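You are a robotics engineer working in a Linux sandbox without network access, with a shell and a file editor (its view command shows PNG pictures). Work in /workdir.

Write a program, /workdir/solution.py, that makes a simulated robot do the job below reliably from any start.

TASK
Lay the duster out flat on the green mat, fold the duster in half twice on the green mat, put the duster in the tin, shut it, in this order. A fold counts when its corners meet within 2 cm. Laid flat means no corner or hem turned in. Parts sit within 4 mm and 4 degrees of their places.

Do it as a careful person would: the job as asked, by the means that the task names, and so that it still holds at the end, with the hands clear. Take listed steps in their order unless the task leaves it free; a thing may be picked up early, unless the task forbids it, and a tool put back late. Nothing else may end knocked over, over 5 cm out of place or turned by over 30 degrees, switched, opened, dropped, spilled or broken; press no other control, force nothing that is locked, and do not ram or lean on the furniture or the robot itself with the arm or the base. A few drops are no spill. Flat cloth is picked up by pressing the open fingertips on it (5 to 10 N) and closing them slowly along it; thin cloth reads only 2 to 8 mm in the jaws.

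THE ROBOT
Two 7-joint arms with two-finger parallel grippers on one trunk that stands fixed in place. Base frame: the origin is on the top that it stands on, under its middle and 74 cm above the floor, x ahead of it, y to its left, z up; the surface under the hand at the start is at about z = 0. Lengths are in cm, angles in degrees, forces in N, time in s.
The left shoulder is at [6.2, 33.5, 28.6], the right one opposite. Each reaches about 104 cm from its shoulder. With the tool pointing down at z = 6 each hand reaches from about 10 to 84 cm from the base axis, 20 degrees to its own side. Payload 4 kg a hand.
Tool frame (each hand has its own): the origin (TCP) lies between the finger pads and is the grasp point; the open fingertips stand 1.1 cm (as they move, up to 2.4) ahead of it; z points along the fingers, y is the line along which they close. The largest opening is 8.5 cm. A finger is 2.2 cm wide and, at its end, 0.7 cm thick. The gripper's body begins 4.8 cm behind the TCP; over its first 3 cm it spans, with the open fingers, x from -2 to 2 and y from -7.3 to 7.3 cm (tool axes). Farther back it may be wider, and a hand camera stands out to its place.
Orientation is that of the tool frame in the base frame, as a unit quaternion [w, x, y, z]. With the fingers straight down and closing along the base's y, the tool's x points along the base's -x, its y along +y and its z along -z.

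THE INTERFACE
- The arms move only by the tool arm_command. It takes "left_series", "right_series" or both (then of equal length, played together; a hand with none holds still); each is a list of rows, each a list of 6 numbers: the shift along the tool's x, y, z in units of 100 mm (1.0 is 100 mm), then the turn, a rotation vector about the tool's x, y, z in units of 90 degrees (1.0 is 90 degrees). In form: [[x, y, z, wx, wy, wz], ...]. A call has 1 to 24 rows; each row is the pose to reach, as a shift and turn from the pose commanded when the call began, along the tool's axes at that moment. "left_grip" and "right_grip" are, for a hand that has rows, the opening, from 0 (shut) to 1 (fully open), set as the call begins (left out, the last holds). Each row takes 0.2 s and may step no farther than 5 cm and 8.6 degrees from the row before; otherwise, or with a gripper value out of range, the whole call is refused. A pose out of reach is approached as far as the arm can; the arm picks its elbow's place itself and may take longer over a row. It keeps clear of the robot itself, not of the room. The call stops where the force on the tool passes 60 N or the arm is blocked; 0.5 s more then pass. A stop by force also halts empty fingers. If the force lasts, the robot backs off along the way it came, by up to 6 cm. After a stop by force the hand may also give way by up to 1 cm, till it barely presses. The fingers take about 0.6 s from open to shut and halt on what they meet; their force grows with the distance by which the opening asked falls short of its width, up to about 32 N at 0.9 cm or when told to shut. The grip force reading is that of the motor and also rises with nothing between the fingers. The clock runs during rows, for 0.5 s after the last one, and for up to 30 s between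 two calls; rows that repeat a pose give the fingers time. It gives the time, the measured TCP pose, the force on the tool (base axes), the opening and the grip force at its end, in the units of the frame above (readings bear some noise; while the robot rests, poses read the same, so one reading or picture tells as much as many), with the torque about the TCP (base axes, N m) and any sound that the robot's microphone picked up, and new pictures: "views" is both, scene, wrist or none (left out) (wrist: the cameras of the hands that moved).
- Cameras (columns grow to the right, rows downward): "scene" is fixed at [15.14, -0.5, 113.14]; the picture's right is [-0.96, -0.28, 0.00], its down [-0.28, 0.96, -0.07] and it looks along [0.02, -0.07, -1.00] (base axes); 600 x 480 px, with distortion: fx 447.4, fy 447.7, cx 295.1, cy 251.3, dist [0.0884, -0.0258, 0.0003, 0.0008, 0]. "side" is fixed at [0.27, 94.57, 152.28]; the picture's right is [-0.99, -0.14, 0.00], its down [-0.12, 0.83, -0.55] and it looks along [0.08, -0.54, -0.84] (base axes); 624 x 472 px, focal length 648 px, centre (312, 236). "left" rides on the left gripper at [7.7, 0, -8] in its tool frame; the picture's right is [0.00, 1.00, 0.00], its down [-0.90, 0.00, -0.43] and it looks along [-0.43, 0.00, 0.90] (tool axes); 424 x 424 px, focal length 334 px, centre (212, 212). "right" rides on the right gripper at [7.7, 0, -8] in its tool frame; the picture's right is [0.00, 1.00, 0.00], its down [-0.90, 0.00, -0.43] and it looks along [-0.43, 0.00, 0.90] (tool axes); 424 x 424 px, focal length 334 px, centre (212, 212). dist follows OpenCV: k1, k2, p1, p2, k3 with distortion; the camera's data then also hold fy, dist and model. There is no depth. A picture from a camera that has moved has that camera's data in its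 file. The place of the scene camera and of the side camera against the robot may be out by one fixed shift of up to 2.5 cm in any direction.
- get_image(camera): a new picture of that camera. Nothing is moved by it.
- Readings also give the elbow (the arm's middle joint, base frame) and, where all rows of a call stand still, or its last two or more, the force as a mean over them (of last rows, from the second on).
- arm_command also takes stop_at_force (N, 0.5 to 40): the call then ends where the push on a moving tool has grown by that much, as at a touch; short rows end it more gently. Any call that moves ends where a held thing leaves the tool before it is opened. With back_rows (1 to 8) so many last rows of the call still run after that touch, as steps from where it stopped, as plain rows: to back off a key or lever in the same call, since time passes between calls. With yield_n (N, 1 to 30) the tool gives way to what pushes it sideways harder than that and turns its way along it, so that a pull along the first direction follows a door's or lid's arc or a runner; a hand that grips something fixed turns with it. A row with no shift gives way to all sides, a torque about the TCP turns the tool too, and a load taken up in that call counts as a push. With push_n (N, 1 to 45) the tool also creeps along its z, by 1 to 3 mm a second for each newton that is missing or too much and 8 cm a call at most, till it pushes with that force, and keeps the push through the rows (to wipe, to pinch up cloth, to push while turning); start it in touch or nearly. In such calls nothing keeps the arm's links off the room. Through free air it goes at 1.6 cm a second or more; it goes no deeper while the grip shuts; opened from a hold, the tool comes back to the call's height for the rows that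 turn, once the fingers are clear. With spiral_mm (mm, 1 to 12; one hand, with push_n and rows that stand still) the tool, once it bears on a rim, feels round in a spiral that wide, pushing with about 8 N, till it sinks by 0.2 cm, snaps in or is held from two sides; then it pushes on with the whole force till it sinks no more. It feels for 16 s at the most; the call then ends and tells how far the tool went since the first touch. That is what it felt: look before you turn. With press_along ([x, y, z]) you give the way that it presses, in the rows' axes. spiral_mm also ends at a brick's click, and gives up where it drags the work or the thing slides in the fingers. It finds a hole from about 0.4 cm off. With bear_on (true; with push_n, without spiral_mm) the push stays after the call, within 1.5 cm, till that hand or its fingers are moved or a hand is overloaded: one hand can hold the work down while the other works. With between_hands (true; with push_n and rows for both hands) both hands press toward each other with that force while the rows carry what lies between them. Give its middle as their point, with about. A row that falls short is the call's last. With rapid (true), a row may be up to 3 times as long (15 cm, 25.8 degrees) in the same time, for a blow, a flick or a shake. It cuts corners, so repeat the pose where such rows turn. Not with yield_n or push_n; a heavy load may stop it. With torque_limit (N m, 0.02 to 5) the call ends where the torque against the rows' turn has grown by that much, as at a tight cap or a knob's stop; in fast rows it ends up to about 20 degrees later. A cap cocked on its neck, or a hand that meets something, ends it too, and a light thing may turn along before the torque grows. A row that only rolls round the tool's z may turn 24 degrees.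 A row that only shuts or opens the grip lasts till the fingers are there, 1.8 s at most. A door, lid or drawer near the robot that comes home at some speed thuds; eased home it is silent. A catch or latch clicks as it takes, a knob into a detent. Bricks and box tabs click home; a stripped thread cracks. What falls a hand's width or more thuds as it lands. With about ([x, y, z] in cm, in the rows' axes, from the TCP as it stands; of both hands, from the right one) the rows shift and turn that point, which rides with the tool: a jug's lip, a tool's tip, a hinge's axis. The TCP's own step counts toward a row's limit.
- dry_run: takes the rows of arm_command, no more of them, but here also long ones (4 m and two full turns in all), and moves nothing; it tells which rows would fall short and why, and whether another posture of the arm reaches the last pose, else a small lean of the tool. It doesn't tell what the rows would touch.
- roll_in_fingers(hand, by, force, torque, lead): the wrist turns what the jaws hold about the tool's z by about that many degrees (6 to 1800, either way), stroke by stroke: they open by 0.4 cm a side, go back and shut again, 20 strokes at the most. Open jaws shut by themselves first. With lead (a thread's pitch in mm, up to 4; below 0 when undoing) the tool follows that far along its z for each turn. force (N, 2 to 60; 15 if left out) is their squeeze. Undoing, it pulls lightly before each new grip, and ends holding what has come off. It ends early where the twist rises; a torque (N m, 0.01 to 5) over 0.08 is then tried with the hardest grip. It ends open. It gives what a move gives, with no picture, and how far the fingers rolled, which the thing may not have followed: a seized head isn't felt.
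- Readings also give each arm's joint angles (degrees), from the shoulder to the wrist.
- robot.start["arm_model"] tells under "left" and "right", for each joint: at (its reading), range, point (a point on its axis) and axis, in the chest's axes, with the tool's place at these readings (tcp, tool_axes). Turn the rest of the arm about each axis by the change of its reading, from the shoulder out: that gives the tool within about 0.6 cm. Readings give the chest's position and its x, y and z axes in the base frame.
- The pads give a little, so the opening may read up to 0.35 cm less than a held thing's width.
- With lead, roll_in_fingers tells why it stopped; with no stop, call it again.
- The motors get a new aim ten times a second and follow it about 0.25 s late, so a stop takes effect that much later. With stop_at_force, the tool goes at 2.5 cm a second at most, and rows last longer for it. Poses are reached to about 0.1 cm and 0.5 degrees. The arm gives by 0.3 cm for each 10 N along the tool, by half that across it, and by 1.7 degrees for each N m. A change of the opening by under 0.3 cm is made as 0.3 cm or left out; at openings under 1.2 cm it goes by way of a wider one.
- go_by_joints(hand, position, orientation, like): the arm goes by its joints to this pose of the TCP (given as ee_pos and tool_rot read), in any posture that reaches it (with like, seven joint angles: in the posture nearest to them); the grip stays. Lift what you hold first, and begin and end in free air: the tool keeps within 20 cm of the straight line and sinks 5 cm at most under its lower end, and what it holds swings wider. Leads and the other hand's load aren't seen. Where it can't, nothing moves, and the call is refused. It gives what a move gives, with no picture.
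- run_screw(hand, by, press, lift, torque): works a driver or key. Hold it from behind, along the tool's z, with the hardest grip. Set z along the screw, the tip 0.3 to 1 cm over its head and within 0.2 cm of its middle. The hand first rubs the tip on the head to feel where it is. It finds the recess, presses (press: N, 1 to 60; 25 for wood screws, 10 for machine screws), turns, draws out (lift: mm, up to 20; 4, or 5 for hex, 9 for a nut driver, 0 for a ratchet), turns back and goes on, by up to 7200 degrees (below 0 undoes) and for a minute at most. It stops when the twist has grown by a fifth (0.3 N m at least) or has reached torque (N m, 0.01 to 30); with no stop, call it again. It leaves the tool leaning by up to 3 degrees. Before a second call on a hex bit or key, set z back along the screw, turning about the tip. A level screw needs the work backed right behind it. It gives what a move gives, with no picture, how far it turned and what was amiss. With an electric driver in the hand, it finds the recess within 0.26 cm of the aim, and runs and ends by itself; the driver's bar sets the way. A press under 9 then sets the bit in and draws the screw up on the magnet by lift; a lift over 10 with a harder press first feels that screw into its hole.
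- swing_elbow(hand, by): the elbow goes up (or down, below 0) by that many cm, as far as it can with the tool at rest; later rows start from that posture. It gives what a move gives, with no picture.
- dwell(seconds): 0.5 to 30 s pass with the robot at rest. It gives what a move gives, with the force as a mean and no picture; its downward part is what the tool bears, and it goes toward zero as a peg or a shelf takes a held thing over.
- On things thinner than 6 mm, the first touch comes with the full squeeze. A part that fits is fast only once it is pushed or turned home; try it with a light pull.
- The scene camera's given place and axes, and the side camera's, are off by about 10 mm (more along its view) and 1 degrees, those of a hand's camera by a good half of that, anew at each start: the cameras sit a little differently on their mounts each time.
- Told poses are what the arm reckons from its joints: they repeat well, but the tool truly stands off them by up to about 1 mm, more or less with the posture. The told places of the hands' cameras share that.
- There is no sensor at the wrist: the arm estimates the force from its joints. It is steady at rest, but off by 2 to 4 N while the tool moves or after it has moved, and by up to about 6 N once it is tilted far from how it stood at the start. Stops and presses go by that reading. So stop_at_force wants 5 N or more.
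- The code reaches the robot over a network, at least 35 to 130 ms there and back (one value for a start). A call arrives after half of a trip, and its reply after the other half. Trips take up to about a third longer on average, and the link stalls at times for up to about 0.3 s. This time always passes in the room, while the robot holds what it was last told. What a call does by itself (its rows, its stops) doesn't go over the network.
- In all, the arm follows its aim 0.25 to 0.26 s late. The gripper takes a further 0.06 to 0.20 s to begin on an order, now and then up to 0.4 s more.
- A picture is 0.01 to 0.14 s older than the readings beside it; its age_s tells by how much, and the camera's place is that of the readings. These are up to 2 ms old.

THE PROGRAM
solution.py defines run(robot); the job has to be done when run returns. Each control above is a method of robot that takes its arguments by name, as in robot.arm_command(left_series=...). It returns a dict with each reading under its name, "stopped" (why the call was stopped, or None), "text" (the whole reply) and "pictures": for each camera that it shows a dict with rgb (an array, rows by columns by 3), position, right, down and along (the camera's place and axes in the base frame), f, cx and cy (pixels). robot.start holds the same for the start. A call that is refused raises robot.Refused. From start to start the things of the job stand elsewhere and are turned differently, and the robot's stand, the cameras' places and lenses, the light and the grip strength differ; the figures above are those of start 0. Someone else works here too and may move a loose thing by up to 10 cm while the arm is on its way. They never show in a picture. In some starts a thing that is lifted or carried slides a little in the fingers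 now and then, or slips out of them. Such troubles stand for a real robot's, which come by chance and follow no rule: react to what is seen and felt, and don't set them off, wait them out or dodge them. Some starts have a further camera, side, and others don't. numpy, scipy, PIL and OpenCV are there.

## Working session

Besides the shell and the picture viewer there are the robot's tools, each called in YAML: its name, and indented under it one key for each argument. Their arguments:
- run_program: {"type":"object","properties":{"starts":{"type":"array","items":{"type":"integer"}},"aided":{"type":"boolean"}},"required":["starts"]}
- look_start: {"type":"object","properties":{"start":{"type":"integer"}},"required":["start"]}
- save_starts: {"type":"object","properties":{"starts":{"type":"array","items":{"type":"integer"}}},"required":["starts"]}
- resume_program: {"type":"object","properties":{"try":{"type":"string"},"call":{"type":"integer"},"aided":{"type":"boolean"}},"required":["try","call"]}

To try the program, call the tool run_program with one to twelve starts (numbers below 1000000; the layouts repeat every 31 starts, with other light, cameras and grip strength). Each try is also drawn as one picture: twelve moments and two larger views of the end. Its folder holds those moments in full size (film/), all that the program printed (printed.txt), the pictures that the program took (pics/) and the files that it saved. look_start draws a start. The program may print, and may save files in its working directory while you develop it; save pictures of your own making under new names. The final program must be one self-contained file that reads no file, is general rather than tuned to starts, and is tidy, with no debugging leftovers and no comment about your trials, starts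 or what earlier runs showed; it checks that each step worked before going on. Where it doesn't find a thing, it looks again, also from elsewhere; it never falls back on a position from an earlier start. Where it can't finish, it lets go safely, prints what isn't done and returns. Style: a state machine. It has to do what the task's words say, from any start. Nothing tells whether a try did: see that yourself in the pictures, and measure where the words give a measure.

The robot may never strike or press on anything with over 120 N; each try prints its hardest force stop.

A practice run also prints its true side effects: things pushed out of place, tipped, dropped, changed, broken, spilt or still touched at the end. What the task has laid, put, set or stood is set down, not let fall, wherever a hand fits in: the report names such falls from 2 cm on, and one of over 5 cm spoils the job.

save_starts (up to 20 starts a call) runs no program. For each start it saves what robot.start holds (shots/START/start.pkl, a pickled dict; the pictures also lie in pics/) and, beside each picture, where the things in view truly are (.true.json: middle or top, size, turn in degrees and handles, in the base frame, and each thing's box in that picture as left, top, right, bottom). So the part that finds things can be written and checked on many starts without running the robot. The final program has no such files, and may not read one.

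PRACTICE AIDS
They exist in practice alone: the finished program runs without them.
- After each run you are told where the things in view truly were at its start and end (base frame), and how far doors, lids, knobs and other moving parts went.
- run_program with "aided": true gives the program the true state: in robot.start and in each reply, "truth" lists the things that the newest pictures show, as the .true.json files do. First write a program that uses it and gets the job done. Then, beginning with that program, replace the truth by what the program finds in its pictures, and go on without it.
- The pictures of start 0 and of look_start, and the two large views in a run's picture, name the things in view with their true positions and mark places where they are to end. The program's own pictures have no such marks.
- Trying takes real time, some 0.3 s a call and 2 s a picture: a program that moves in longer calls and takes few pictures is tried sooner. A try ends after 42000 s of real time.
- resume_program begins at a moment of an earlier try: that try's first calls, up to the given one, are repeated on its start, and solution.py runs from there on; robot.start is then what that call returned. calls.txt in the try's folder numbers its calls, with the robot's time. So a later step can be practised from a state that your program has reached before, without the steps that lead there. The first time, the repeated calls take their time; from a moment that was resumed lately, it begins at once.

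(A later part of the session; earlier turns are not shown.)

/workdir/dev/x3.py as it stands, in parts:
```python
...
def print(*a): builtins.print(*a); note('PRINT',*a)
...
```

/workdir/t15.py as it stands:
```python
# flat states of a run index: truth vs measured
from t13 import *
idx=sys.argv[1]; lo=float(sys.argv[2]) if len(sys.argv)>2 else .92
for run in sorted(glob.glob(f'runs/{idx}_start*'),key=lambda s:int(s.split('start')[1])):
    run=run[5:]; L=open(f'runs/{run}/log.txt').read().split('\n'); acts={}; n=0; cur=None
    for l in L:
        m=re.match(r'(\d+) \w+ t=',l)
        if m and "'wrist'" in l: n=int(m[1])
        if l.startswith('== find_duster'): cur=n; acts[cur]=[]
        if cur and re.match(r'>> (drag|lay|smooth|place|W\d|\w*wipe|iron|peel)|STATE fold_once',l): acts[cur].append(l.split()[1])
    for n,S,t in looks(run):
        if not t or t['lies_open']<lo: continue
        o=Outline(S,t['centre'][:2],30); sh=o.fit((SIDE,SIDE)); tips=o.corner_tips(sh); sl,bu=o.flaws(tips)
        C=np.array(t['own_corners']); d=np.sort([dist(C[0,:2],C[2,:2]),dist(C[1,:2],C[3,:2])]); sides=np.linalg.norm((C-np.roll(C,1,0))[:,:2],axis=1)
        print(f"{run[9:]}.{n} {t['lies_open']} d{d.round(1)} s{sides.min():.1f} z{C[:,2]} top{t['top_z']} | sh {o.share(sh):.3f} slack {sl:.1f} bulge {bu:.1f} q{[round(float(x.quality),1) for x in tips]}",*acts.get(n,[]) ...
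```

View /workdir/m.png

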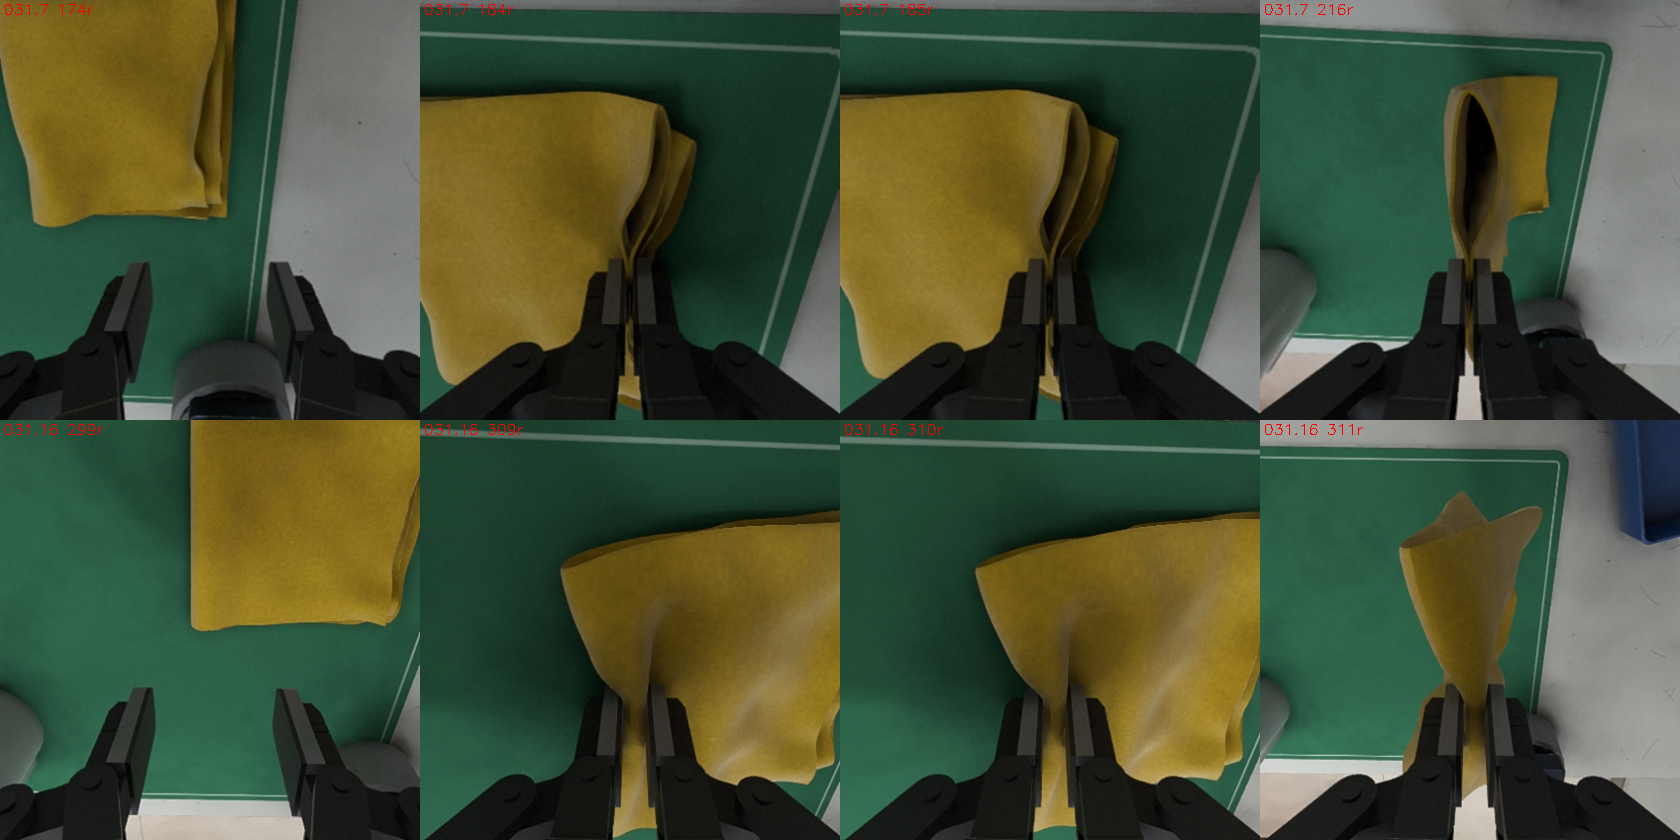

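```bash
cd /workdir && cat t14.py; python3 t15.py 031 0.93 | cut -c1-150 | awk '{split($1,a,"."); c[a[1]]++; if (c[a[1]]<=4) print}'
```

```text
from t13 import *
ims=[]
for a in sys.argv[1:]:
    run,ns=a.split(':'); ns=[int(x) for x in ns.split(',')]
    for n,S,t in looks(run):
        if n not in ns: continue
        C=np.array(t['own_corners']); s=S[-1]
        for i,c in enumerate(C):
            u,v=s.pixels(np.array([[c[0],c[1],0.3]]))[0]
            M=np.float32([[4,0,120-4*u],[0,4,120-4*v]]); im=cv2.warpAffine(s.rgb[:,:,::-1],M,(240,240),flags=cv2.INTER_CUBIC)
            U,V=s.pixels(c[None])[0]; cv2.circle(im,(int(120+4*(U-u)),int(120+4*(V-v))),2,(255,255,255),-1)
            cv2.putText(im,f'{run[9:]}.{n} c{i} z{c[2]} r{dist(c[:2],t["centre"][:2]):.1f}',(3,14),0,.5,(0,0,255),1); ims.append(im)
show(ims,8)
7.90 0.98 d[37.7 38. ] s26.3 z[0.3 1.9 1.4 0.1] top1.9 | sh 0.969 slack 1.2 bulge 0.7 q[0.4, 0.6, 0.9, 1.0] place
7.104 0.99 d[37.7 38.3] s26.7 z[0.3 1.8 1.4 0.3] top1.8 | sh 0.976 slack 1.4 bulge 0.5 q[1.0, 0.6, 0.0, 0.9] fold_once
9.104 0.97 d[37.3 37.7] s26.1 z[0.3 1.9 1.4 0.1] top1.9 | sh 0.967 slack 1.4 bulge 1.1 q[1.0, 0.3, 0.4, 1.0] smooth
9.114 0.99 d[37.3 38.4] s26.0 z[0.3 1.9 1.4 0.1] top1.9 | sh 0.981 slack 1.2 bulge 1.0 q[1.0, 0.4, 0.8, 1.0] place
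9.218 0.95 d[37.2 37.5] s25.4 z[1.3 0.1 1.5 1.7] top1.7 | sh 0.947 slack 1.6 bulge 1.0 q[1.0, 1.0, 0.5, 1.0] place
9.304 0.95 d[36.7 38. ] s25.1 z[0.3 1.7 1.3 0.3] top1.7 | sh 0.946 slack 1.6 bulge 0.7 q[0.9, 0.5, 0.8, 1.0] place
10.90 0.98 d[36.3 38.1] s26.2 z[0.7 1.9 1.4 0.2] top1.9 | sh 0.967 slack 1.9 bulge 1.3 q[0.4, 1.0, 0.1, 1.0] smooth
10.100 0.98 d[36.3 38. ] s26.1 z[0.7 1.9 1.4 0.3] top1.9 | sh 0.969 slack 1.8 bulge 1.2 q[1.0, 0.4, 1.0, 0.1] smooth
10.110 0.93 d[36.1 36.8] s24.1 z[0.4 1.9 1.2 0.1] top2.6 | sh 0.914 slack 2.6 bulge 1.4 q[1.0, 0.3, 1.0, 0.2] lay
10.147 0.98 d[35.5 38.2] s25.2 z[0.2 0.1 1.4 1.3] top1.5 | sh 0.971 slack 2.1 bulge 2.0 q[1.0, 0.1, 1.0, 0.5] smooth
11.104 0.94 d[36.6 37.3] s24.3 z[0.3 1.5 1.7 1.9] top1.9 | sh 0.928 slack 2.6 bulge 2.7 q[1.0, 1.0, 0.9, 0.0] lay
11.176 0.96 d[36.  38.2] s25.4 z[0.8 1.7 1.5 1.8] top1.8 | sh 0.945 slack 2.7 bulge 1.3 q[1.0, 1.0, 0.0, 1.0] lay
11.213 0.93 d[35.7 37.9] s25.6 z[0.9 0.3 0.6 1.9] top1.9 | sh 0.915 slack 3.4 bulge 1.1 q[1.0, 0.3, 0.6, 0.0] smooth
11.224 0.95 d[37.6 37.8] s26.3 z[0.6 1.9 1.1 0.8] top1.9 | sh 0.935 slack 1.2 bulge 0.3 q[1.0, 0.9, 1.0, 1.0] place
12.90 0.99 d[37.1 38.5] s26.1 z[0.3 1.9 1.3 0.7] top1.9 | sh 0.978 slack 0.8 bulge 1.2 q[0.5, 0.9, 0.9, 1.0] smooth
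12.100 0.99 d[37.2 38.4] s26.0 z[0.3 1.9 1.3 0.7] top1.9 | sh 0.979 slack 0.8 bulge 1.3 q[0.6, 1.0, 0.9, 1.0] smooth
12.110 1.0 d[37.3 38.5] s26.1 z[0.3 1.9 1.3 0.7] top1.9 | sh 0.986 slack 0.8 bulge 1.3 q[0.5, 0.0, 0.9, 1.0] lay
12.145 0.99 d[38.4 38.6] s26.8 z[0.6 0.1 1.2 0.6] top1.4 | sh 0.977 slack 0.5 bulge 0.8 q[0.5, 1.0, 1.0, 0.5] place
13.115 0.93 d[33.7 37.3] s23.7 z[0.3 0.8 1.5 0.4] top2.0 | sh 0.934 slack 3.0 bulge 2.2 q[1.0, 1.0, 1.0, 0.0] lay
13.156 0.93 d[33.2 37.3] s23.4 z[0.3 0.8 1.5 0.6] top1.8 | sh 0.932 slack 3.2 bulge 2.1 q[1.0, 1.0, 0.0, 1.0] smooth
13.166 0.95 d[33.7 37.6] s22.9 z[0.1 1.3 1.2 0.6] top1.6 | sh 0.936 slack 2.9 bulge 2.3 q[1.0, 0.9, 0.0, 1.0] smooth
13.258 0.95 d[32.1 38.5] s23.0 z[0.3 1.7 1.4 1.2] top1.7 | sh 0.948 slack 3.8 bulge 2.3 q[1.0, 1.0, 0.9, 0.0] smooth
16.144 0.95 d[36.7 37.3] s25.8 z[0.3 0.5 0.3 1.6] top1.6 | sh 0.943 slack 1.4 bulge 0.7 q[0.0, 1.0, 0.9, 0.9] place
16.154 0.98 d[37.7 38.4] s26.1 z[0.3 0.4 0.6 1.6] top1.6 | sh 0.988 slack 1.2 bulge 0.8 q[0.0, 1.0, 1.0, 1.0] place
16.228 0.98 d[37.5 38.6] s26.1 z[0.3 0.4 0.7 1.6] top1.7 | sh 0.964 slack 1.2 bulge 0.6 q[1.0, 0.7, 0.0, 0.8] fold_once
17.90 0.96 d[34.1 37.3] s24.3 z[0.3 0.3 1.5 1.9] top1.9 | sh 0.949 slack 2.5 bulge 2.8 q[1.0, 0.8, 0.1, 1.0] lay
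17.198 0.95 d[35.  38.5] s24.9 z[0.5 0.9 0.2 2.5] top2.5 | sh 0.940 slack 2.4 bulge 1.5 q[0.9, 1.0, 0.8, 0.5] smooth
17.211 0.95 d[35.5 38.5] s24.9 z[0.2 0.9 0.1 2.4] top2.4 | sh 0.923 slack 2.5 bulge 1.2 q[1.0, 0.9, 0.9, 0.3] smooth
17.221 0.98 d[36.6 38.5] s25.5 z[0.5 0.9 0.4 2.3] top2.3 | sh 0.968 slack 1.7 bulge 1.6 q[0.9, 1.0, 1.0, 0.1] smooth
18.101 0.96 d[38.2 38.4] s26.3 z[0.3 1.7 1.4 0.1] top1.7 | sh 0.958 slack 0.7 bulge 0.3 q[1.0, 1.0, 1.0, 1.0] place
18.115 0.93 d[35.7 38.1] s24.5 z[0.3 1.7 1.2 0.3] top2.8 | sh 0.961 slack 0.9 bulge 0.4 q[1.0, 1.0, 0.0, 1.0] place
18.130 0.97 d[38.1 38.5] s25.8 z[0.3 1.7 1.4 0.3] top1.7 | sh 0.956 slack 1.1 bulge 0.3 q[1.0, 0.0, 1.0, 1.0] fold_once
20.92 0.96 d[34.9 38.2] s25.3 z[0.8 2.  1.4 1.8] top2.0 | sh 0.956 slack 2.5 bulge 2.4 q[0.5, 1.0, 0.1, 1.0] smooth
20.102 0.96 d[35.1 38.2] s25.4 z[0.9 2.  1.2 1.8] top2.0 | sh 0.957 slack 2.4 bulge 2.3 q[1.0, 0.5, 1.0, 0.1] smooth
20.113 0.96 d[35.1 38.1] s25.1 z[0.9 2.  1.4 1.8] top2.0 | sh 0.957 slack 2.5 bulge 2.4 q[1.0, 0.5, 1.0, 0.1] lay
21.90 0.98 d[37.1 37.9] s25.1 z[0.1 0.3 1.5 1.4] top1.6 | sh 0.966 slack 1.3 bulge 1.6 q[1.0, 1.0, 0.8, 0.1] smooth
21.100 0.98 d[37.4 38. ] s25.3 z[0.1 0.3 1.2 1.3] top1.3 | sh 0.960 slack 1.3 bulge 0.8 q[1.0, 0.9, 0.0, 1.0] place
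21.115 0.98 d[37.4 37.5] s25.4 z[0.3 0.3 1.5 1.5] top1.5 | sh 0.972 slack 1.2 bulge 1.4 q[1.0, 1.0, 0.0, 0.1] smooth
21.125 0.99 d[37.7 38.1] s25.5 z[0.3 0.3 1.5 1.3] top1.5 | sh 0.969 slack 1.0 bulge 1.0 q[1.0, 0.9, 0.1, 1.0] place
22.101 0.98 d[37.2 38.3] s26.3 z[1.  1.9 1.4 0.1] top1.9 | sh 0.969 slack 1.1 bulge 0.8 q[0.5, 1.0, 0.6, 1.0] place
22.115 0.93 d[35.8 36.5] s24.1 z[0.3 1.9 1.2 0.3] top2.8 | sh 0.960 slack 1.9 bulge 1.0 q[1.0, 0.4, 0.0, 0.6] smooth
22.322 0.95 d[35.7 37.5] s25.0 z[1.6 2.2 1.5 0.1] top2.3 | sh 0.943 slack 2.7 bulge 1.4 q[0.1, 1.0, 0.2, 0.8] smooth
22.345 0.95 d[36.6 37.4] s25.7 z[1.6 2.2 1.5 0.1] top2.2 | sh 0.954 slack 1.7 bulge 1.2 q[0.8, 0.2, 1.0, 0.2] place
```

```bash
cd /workdir && python3 t14.py 031_start7:55,90 031_start10:55,90 031_start12:55,90 031_start21:55,90 031_start20:57,92 031_start13:58,115
```

```text
(no output)
```

View /workdir/m.png

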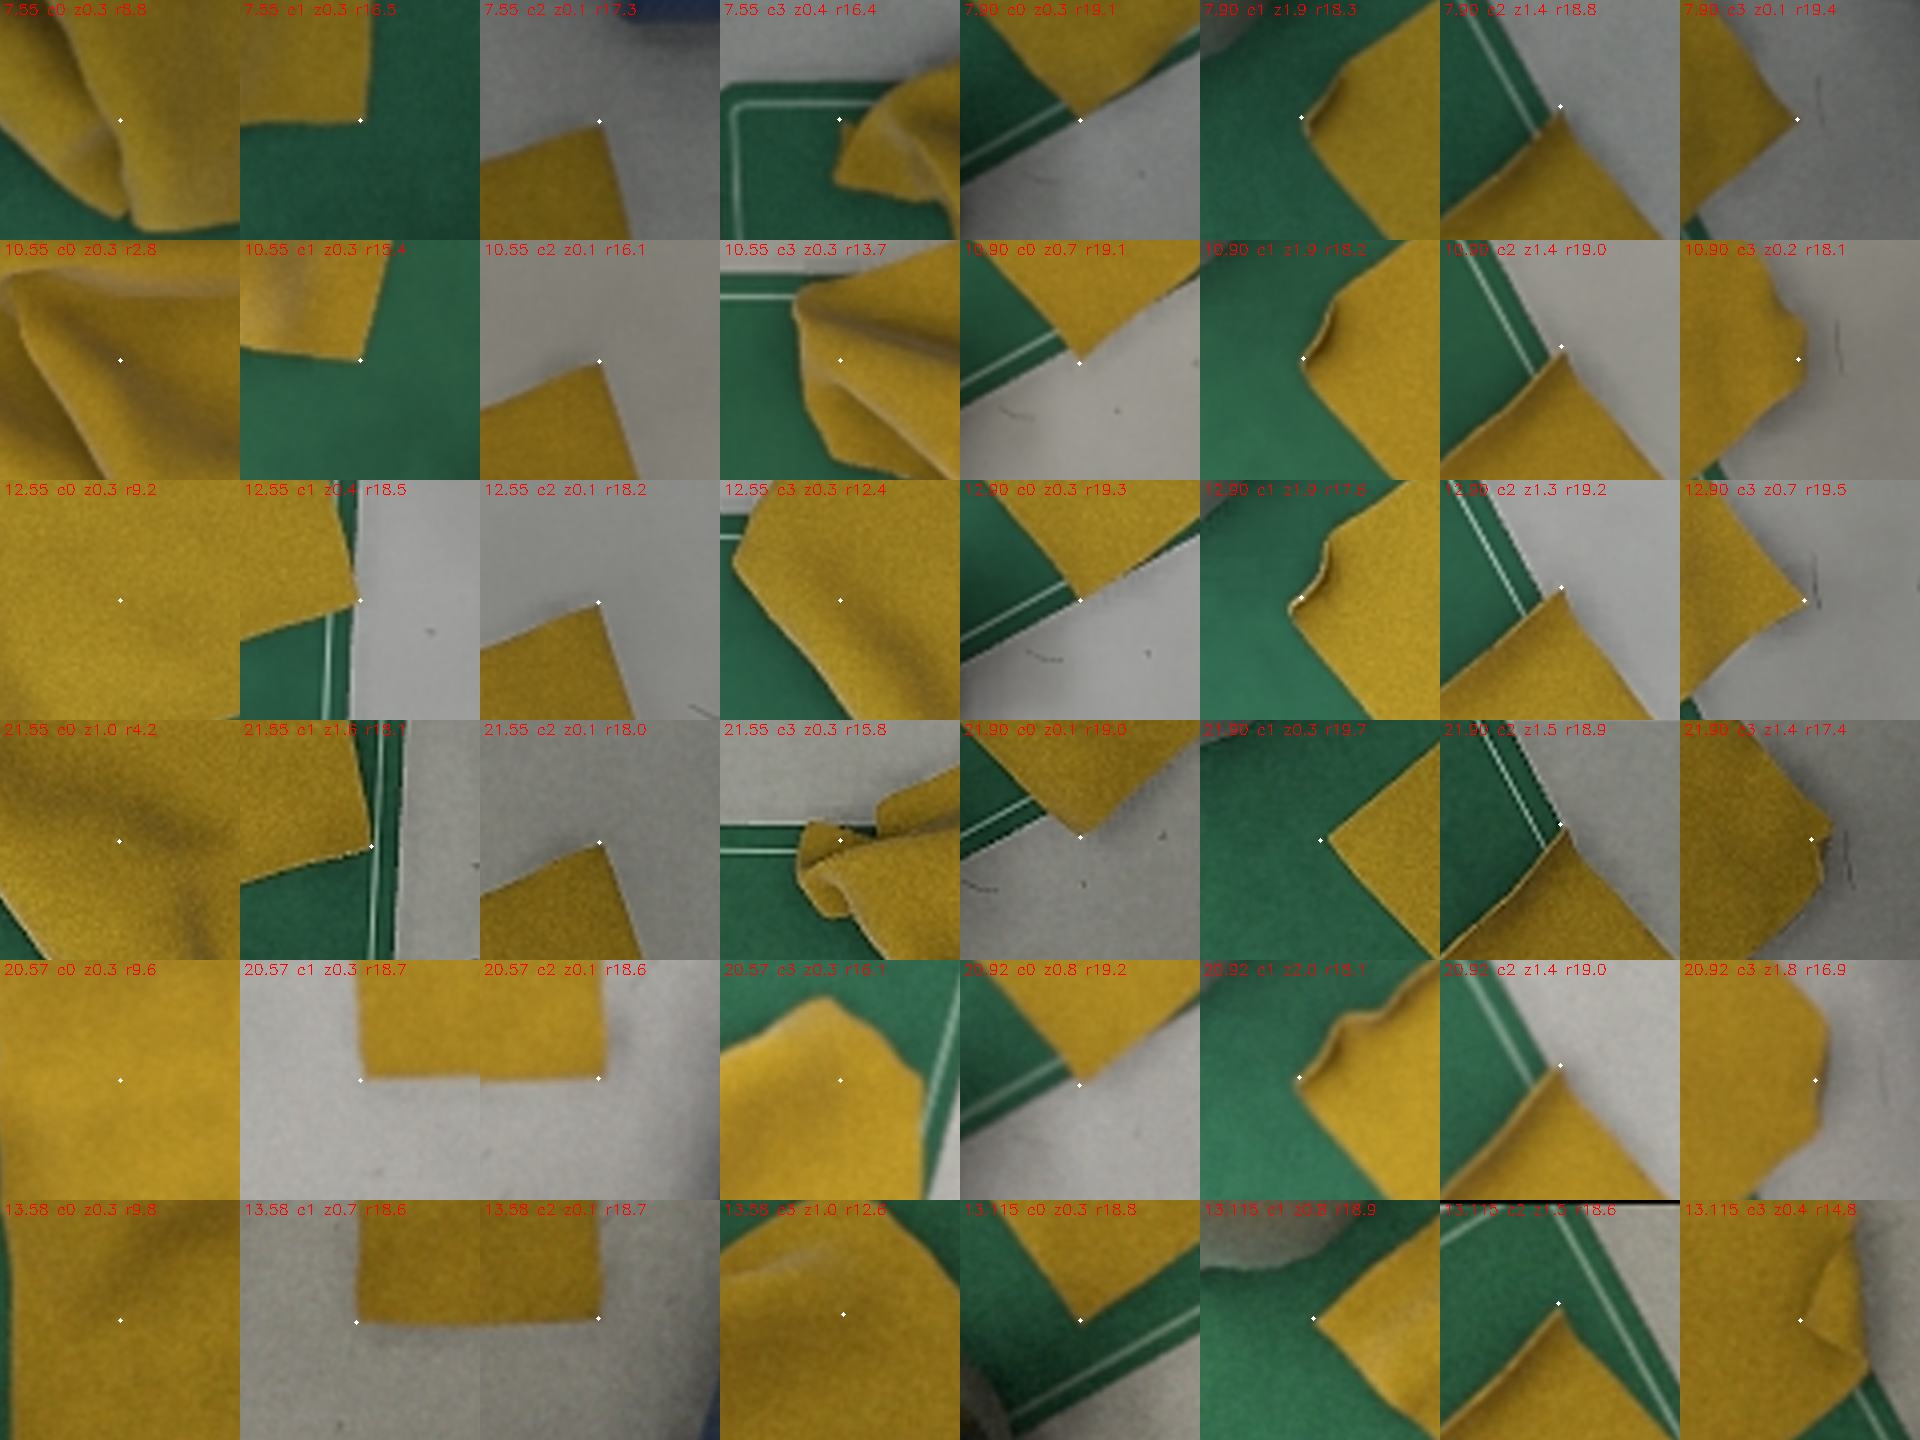

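```bash
cd /workdir && cat > t17.py <<'E'
# effect of tugs on the nearest true corner
import sys,re,glob,numpy as np
for run in sorted(glob.glob(f'runs/{sys.argv[1]}_start*'),key=lambda s:int(s.split('start')[1])):
    C=None;pend=None;n=0;F=None
    for l in open(run+'/log.txt'):
        m=re.match(r'(\d+) \w+ t=',l)
        if m: n=int(m[1])
        m=re.match(r'    T (\[\[.*?\]\]) top (\S+) open (\S+)',l)
        if m: C=np.array(eval(m[1])); op=m[3]
        m=re.match(r'>> tug \[\. Tip\((\[.*?\]) (\S+) q\S+\) (\[.*?\])',l)
        if m: pend=(n,np.array(eval(m[1])),np.array(eval(m[3])),C,op)
        if l.startswith('== find_duster') and pend:
            n0,p,s,C0,op0=pend; pend=None; k=np.linalg.norm(C0[:,:2]-p,axis=1).argmin()
            if np.linalg.norm(C0[k,:2]-p)>4 or C0[k,2]<1.0: continue
            def d(C): return f"z{C[k,2]} s{np.linalg.norm(C[k,:2]-C[k-1,:2]):.1f},{np.linalg.norm(C[k,:2]-C[(k+1)%4,:2]):.1f} d{np.linalg.norm(C[k,:2]-C[k-2,:2]):.1f}"
            print(run[9:],n0,f'c{k} asked {np.linalg.norm(s):.1f} moved {np.linalg.norm(C[k,:2]-C0[k,:2]):.1f}',op0,d(C0),'->',op,d(C))
E
python3 t17.py 031
```

```text
start7 90 c1 asked 9.1 moved 9.5 0.98 z1.9 s26.7,26.3 d37.7 -> 0.99 z1.8 s26.9,27.0 d38.3
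start9 104 c2 asked 1.4 moved 1.2 0.97 z1.4 s26.1,27.2 d37.3 -> 0.99 z1.4 s26.7,27.4 d38.4
start9 114 c1 asked 8.9 moved 13.3 0.99 z1.9 s26.0,26.7 d37.3 -> 0.92 z1.8 s25.6,25.9 d37.1
start9 218 c3 asked 9.4 moved 13.5 0.95 z1.7 s26.7,25.4 d37.2 -> 0.9 z1.7 s26.4,24.9 d37.0
start9 304 c1 asked 9.4 moved 13.2 0.95 z1.7 s25.1,26.3 d36.7 -> 0.91 z1.6 s24.7,25.5 d36.4
start10 90 c1 asked 1.8 moved 1.3 0.98 z1.9 s26.3,26.5 d36.3 -> 0.98 z1.9 s26.3,26.7 d36.3
start10 147 c3 asked 2.0 moved 1.6 0.98 z1.3 s25.2,25.3 d35.5 -> 0.99 z1.3 s25.4,25.3 d35.6
start10 227 c1 asked 29.4 moved 29.7 0.95 z1.8 s25.6,27.2 d33.6 -> 0.97 z1.9 s26.1,27.2 d37.6
start11 213 c3 asked 3.4 moved 10.9 0.93 z1.9 s26.0,26.6 d35.7 -> 0.95 z0.8 s26.5,26.9 d37.8
start11 224 c1 asked 16.3 moved 16.3 0.95 z1.9 s26.3,27.0 d37.8 -> 0.96 z1.6 s26.6,27.2 d38.3
start11 239 c2 asked 3.1 moved 2.6 0.96 z1.2 s27.2,26.6 d37.2 -> 0.96 z1.3 s26.4,27.2 d38.3
start12 90 c1 asked 0.7 moved 0.4 0.99 z1.9 s26.1,26.2 d37.1 -> 0.99 z1.9 s26.0,26.4 d37.2
start12 289 c0 asked 9.5 moved 14.2 0.95 z1.8 s26.1,25.9 d37.9 -> 0.83 z1.8 s26.0,26.7 d37.1
start13 166 c1 asked 2.9 moved 6.2 0.95 z1.3 s27.2,27.4 d33.7 -> 0.92 z0.4 s25.1,27.1 d33.3
start13 258 c3 asked 3.8 moved 5.6 0.95 z1.2 s23.9,23.0 d32.1 -> 0.96 z2.0 s25.7,24.5 d34.8
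start13 268 c3 asked 1.9 moved 2.3 0.96 z2.0 s25.7,24.5 d34.8 -> 0.96 z1.7 s24.8,23.3 d33.4
start13 278 c1 asked 3.2 moved 6.8 0.96 z1.7 s26.4,27.6 d33.4 -> 0.95 z1.3 s26.4,26.8 d33.8
start13 371 c1 asked 9.9 moved 14.9 0.96 z1.4 s27.3,26.7 d35.9 -> 0.93 z1.5 s27.0,26.7 d35.7
start13 403 c3 asked 5.8 moved 11.5 0.81 z3.0 s25.6,22.4 d32.6 -> 0.96 z2.4 s26.2,26.4 d37.4
start16 168 c3 asked 3.5 moved 11.1 0.91 z1.6 s25.2,26.7 d35.6 -> 0.84 z2.3 s26.2,24.5 d37.5
start17 198 c3 asked 2.5 moved 9.1 0.95 z2.5 s25.0,24.9 d35.0 -> 0.95 z2.4 s25.1,24.9 d35.5
start17 221 c3 asked 1.7 moved 5.1 0.98 z2.3 s25.8,25.5 d36.6 -> 0.9 z3.4 s23.3,20.4 d31.8
start18 101 c1 asked 8.9 moved 13.7 0.96 z1.7 s26.3,27.4 d38.4 -> 0.93 z1.7 s25.9,26.8 d38.1
start20 92 c3 asked 2.4 moved 3.5 0.96 z1.8 s25.3,25.9 d34.9 -> 0.96 z1.8 s25.4,25.9 d35.1
start20 102 c1 asked 2.4 moved 1.7 0.96 z2.0 s25.7,26.8 d35.1 -> 0.96 z2.0 s26.2,27.0 d35.1
start21 90 c3 asked 1.2 moved 6.9 0.98 z1.4 s25.1,26.0 d37.1 -> 0.98 z1.3 s25.3,26.0 d37.4
start21 115 c3 asked 1.2 moved 6.0 0.98 z1.5 s25.4,25.4 d37.5 -> 0.99 z1.3 s25.5,26.7 d37.7
start21 136 c2 asked 1.7 moved 1.4 0.98 z1.5 s27.5,25.5 d37.2 -> 0.99 z1.3 s27.6,25.8 d38.5
start21 191 c3 asked 1.6 moved 7.5 0.98 z1.3 s25.8,26.7 d35.7 -> 0.98 z1.3 s25.4,26.1 d36.8
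start21 281 c3 asked 3.5 moved 3.0 0.91 z1.5 s24.9,20.2 d31.9 -> 0.89 z1.5 s25.5,22.2 d34.6
start21 351 c3 asked 14.4 moved 12.7 0.98 z1.1 s26.3,26.7 d36.4 -> 0.98 z1.1 s26.4,26.6 d36.8
start21 403 c3 asked 12.6 moved 11.6 0.97 z1.1 s26.3,23.5 d36.6 -> 0.97 z1.1 s26.2,26.2 d37.1
start22 101 c1 asked 9.3 moved 13.7 0.98 z1.9 s26.5,26.3 d37.2 -> 0.93 z1.9 s25.7,25.7 d36.5
start22 335 c1 asked 5.1 moved 9.5 0.88 z2.2 s24.7,26.3 d32.2 -> 0.95 z2.2 s25.9,26.3 d36.6
start22 345 c1 asked 12.3 moved 16.6 0.95 z2.2 s25.9,26.3 d36.6 -> 0.93 z2.0 s25.9,26.0 d37.3
```

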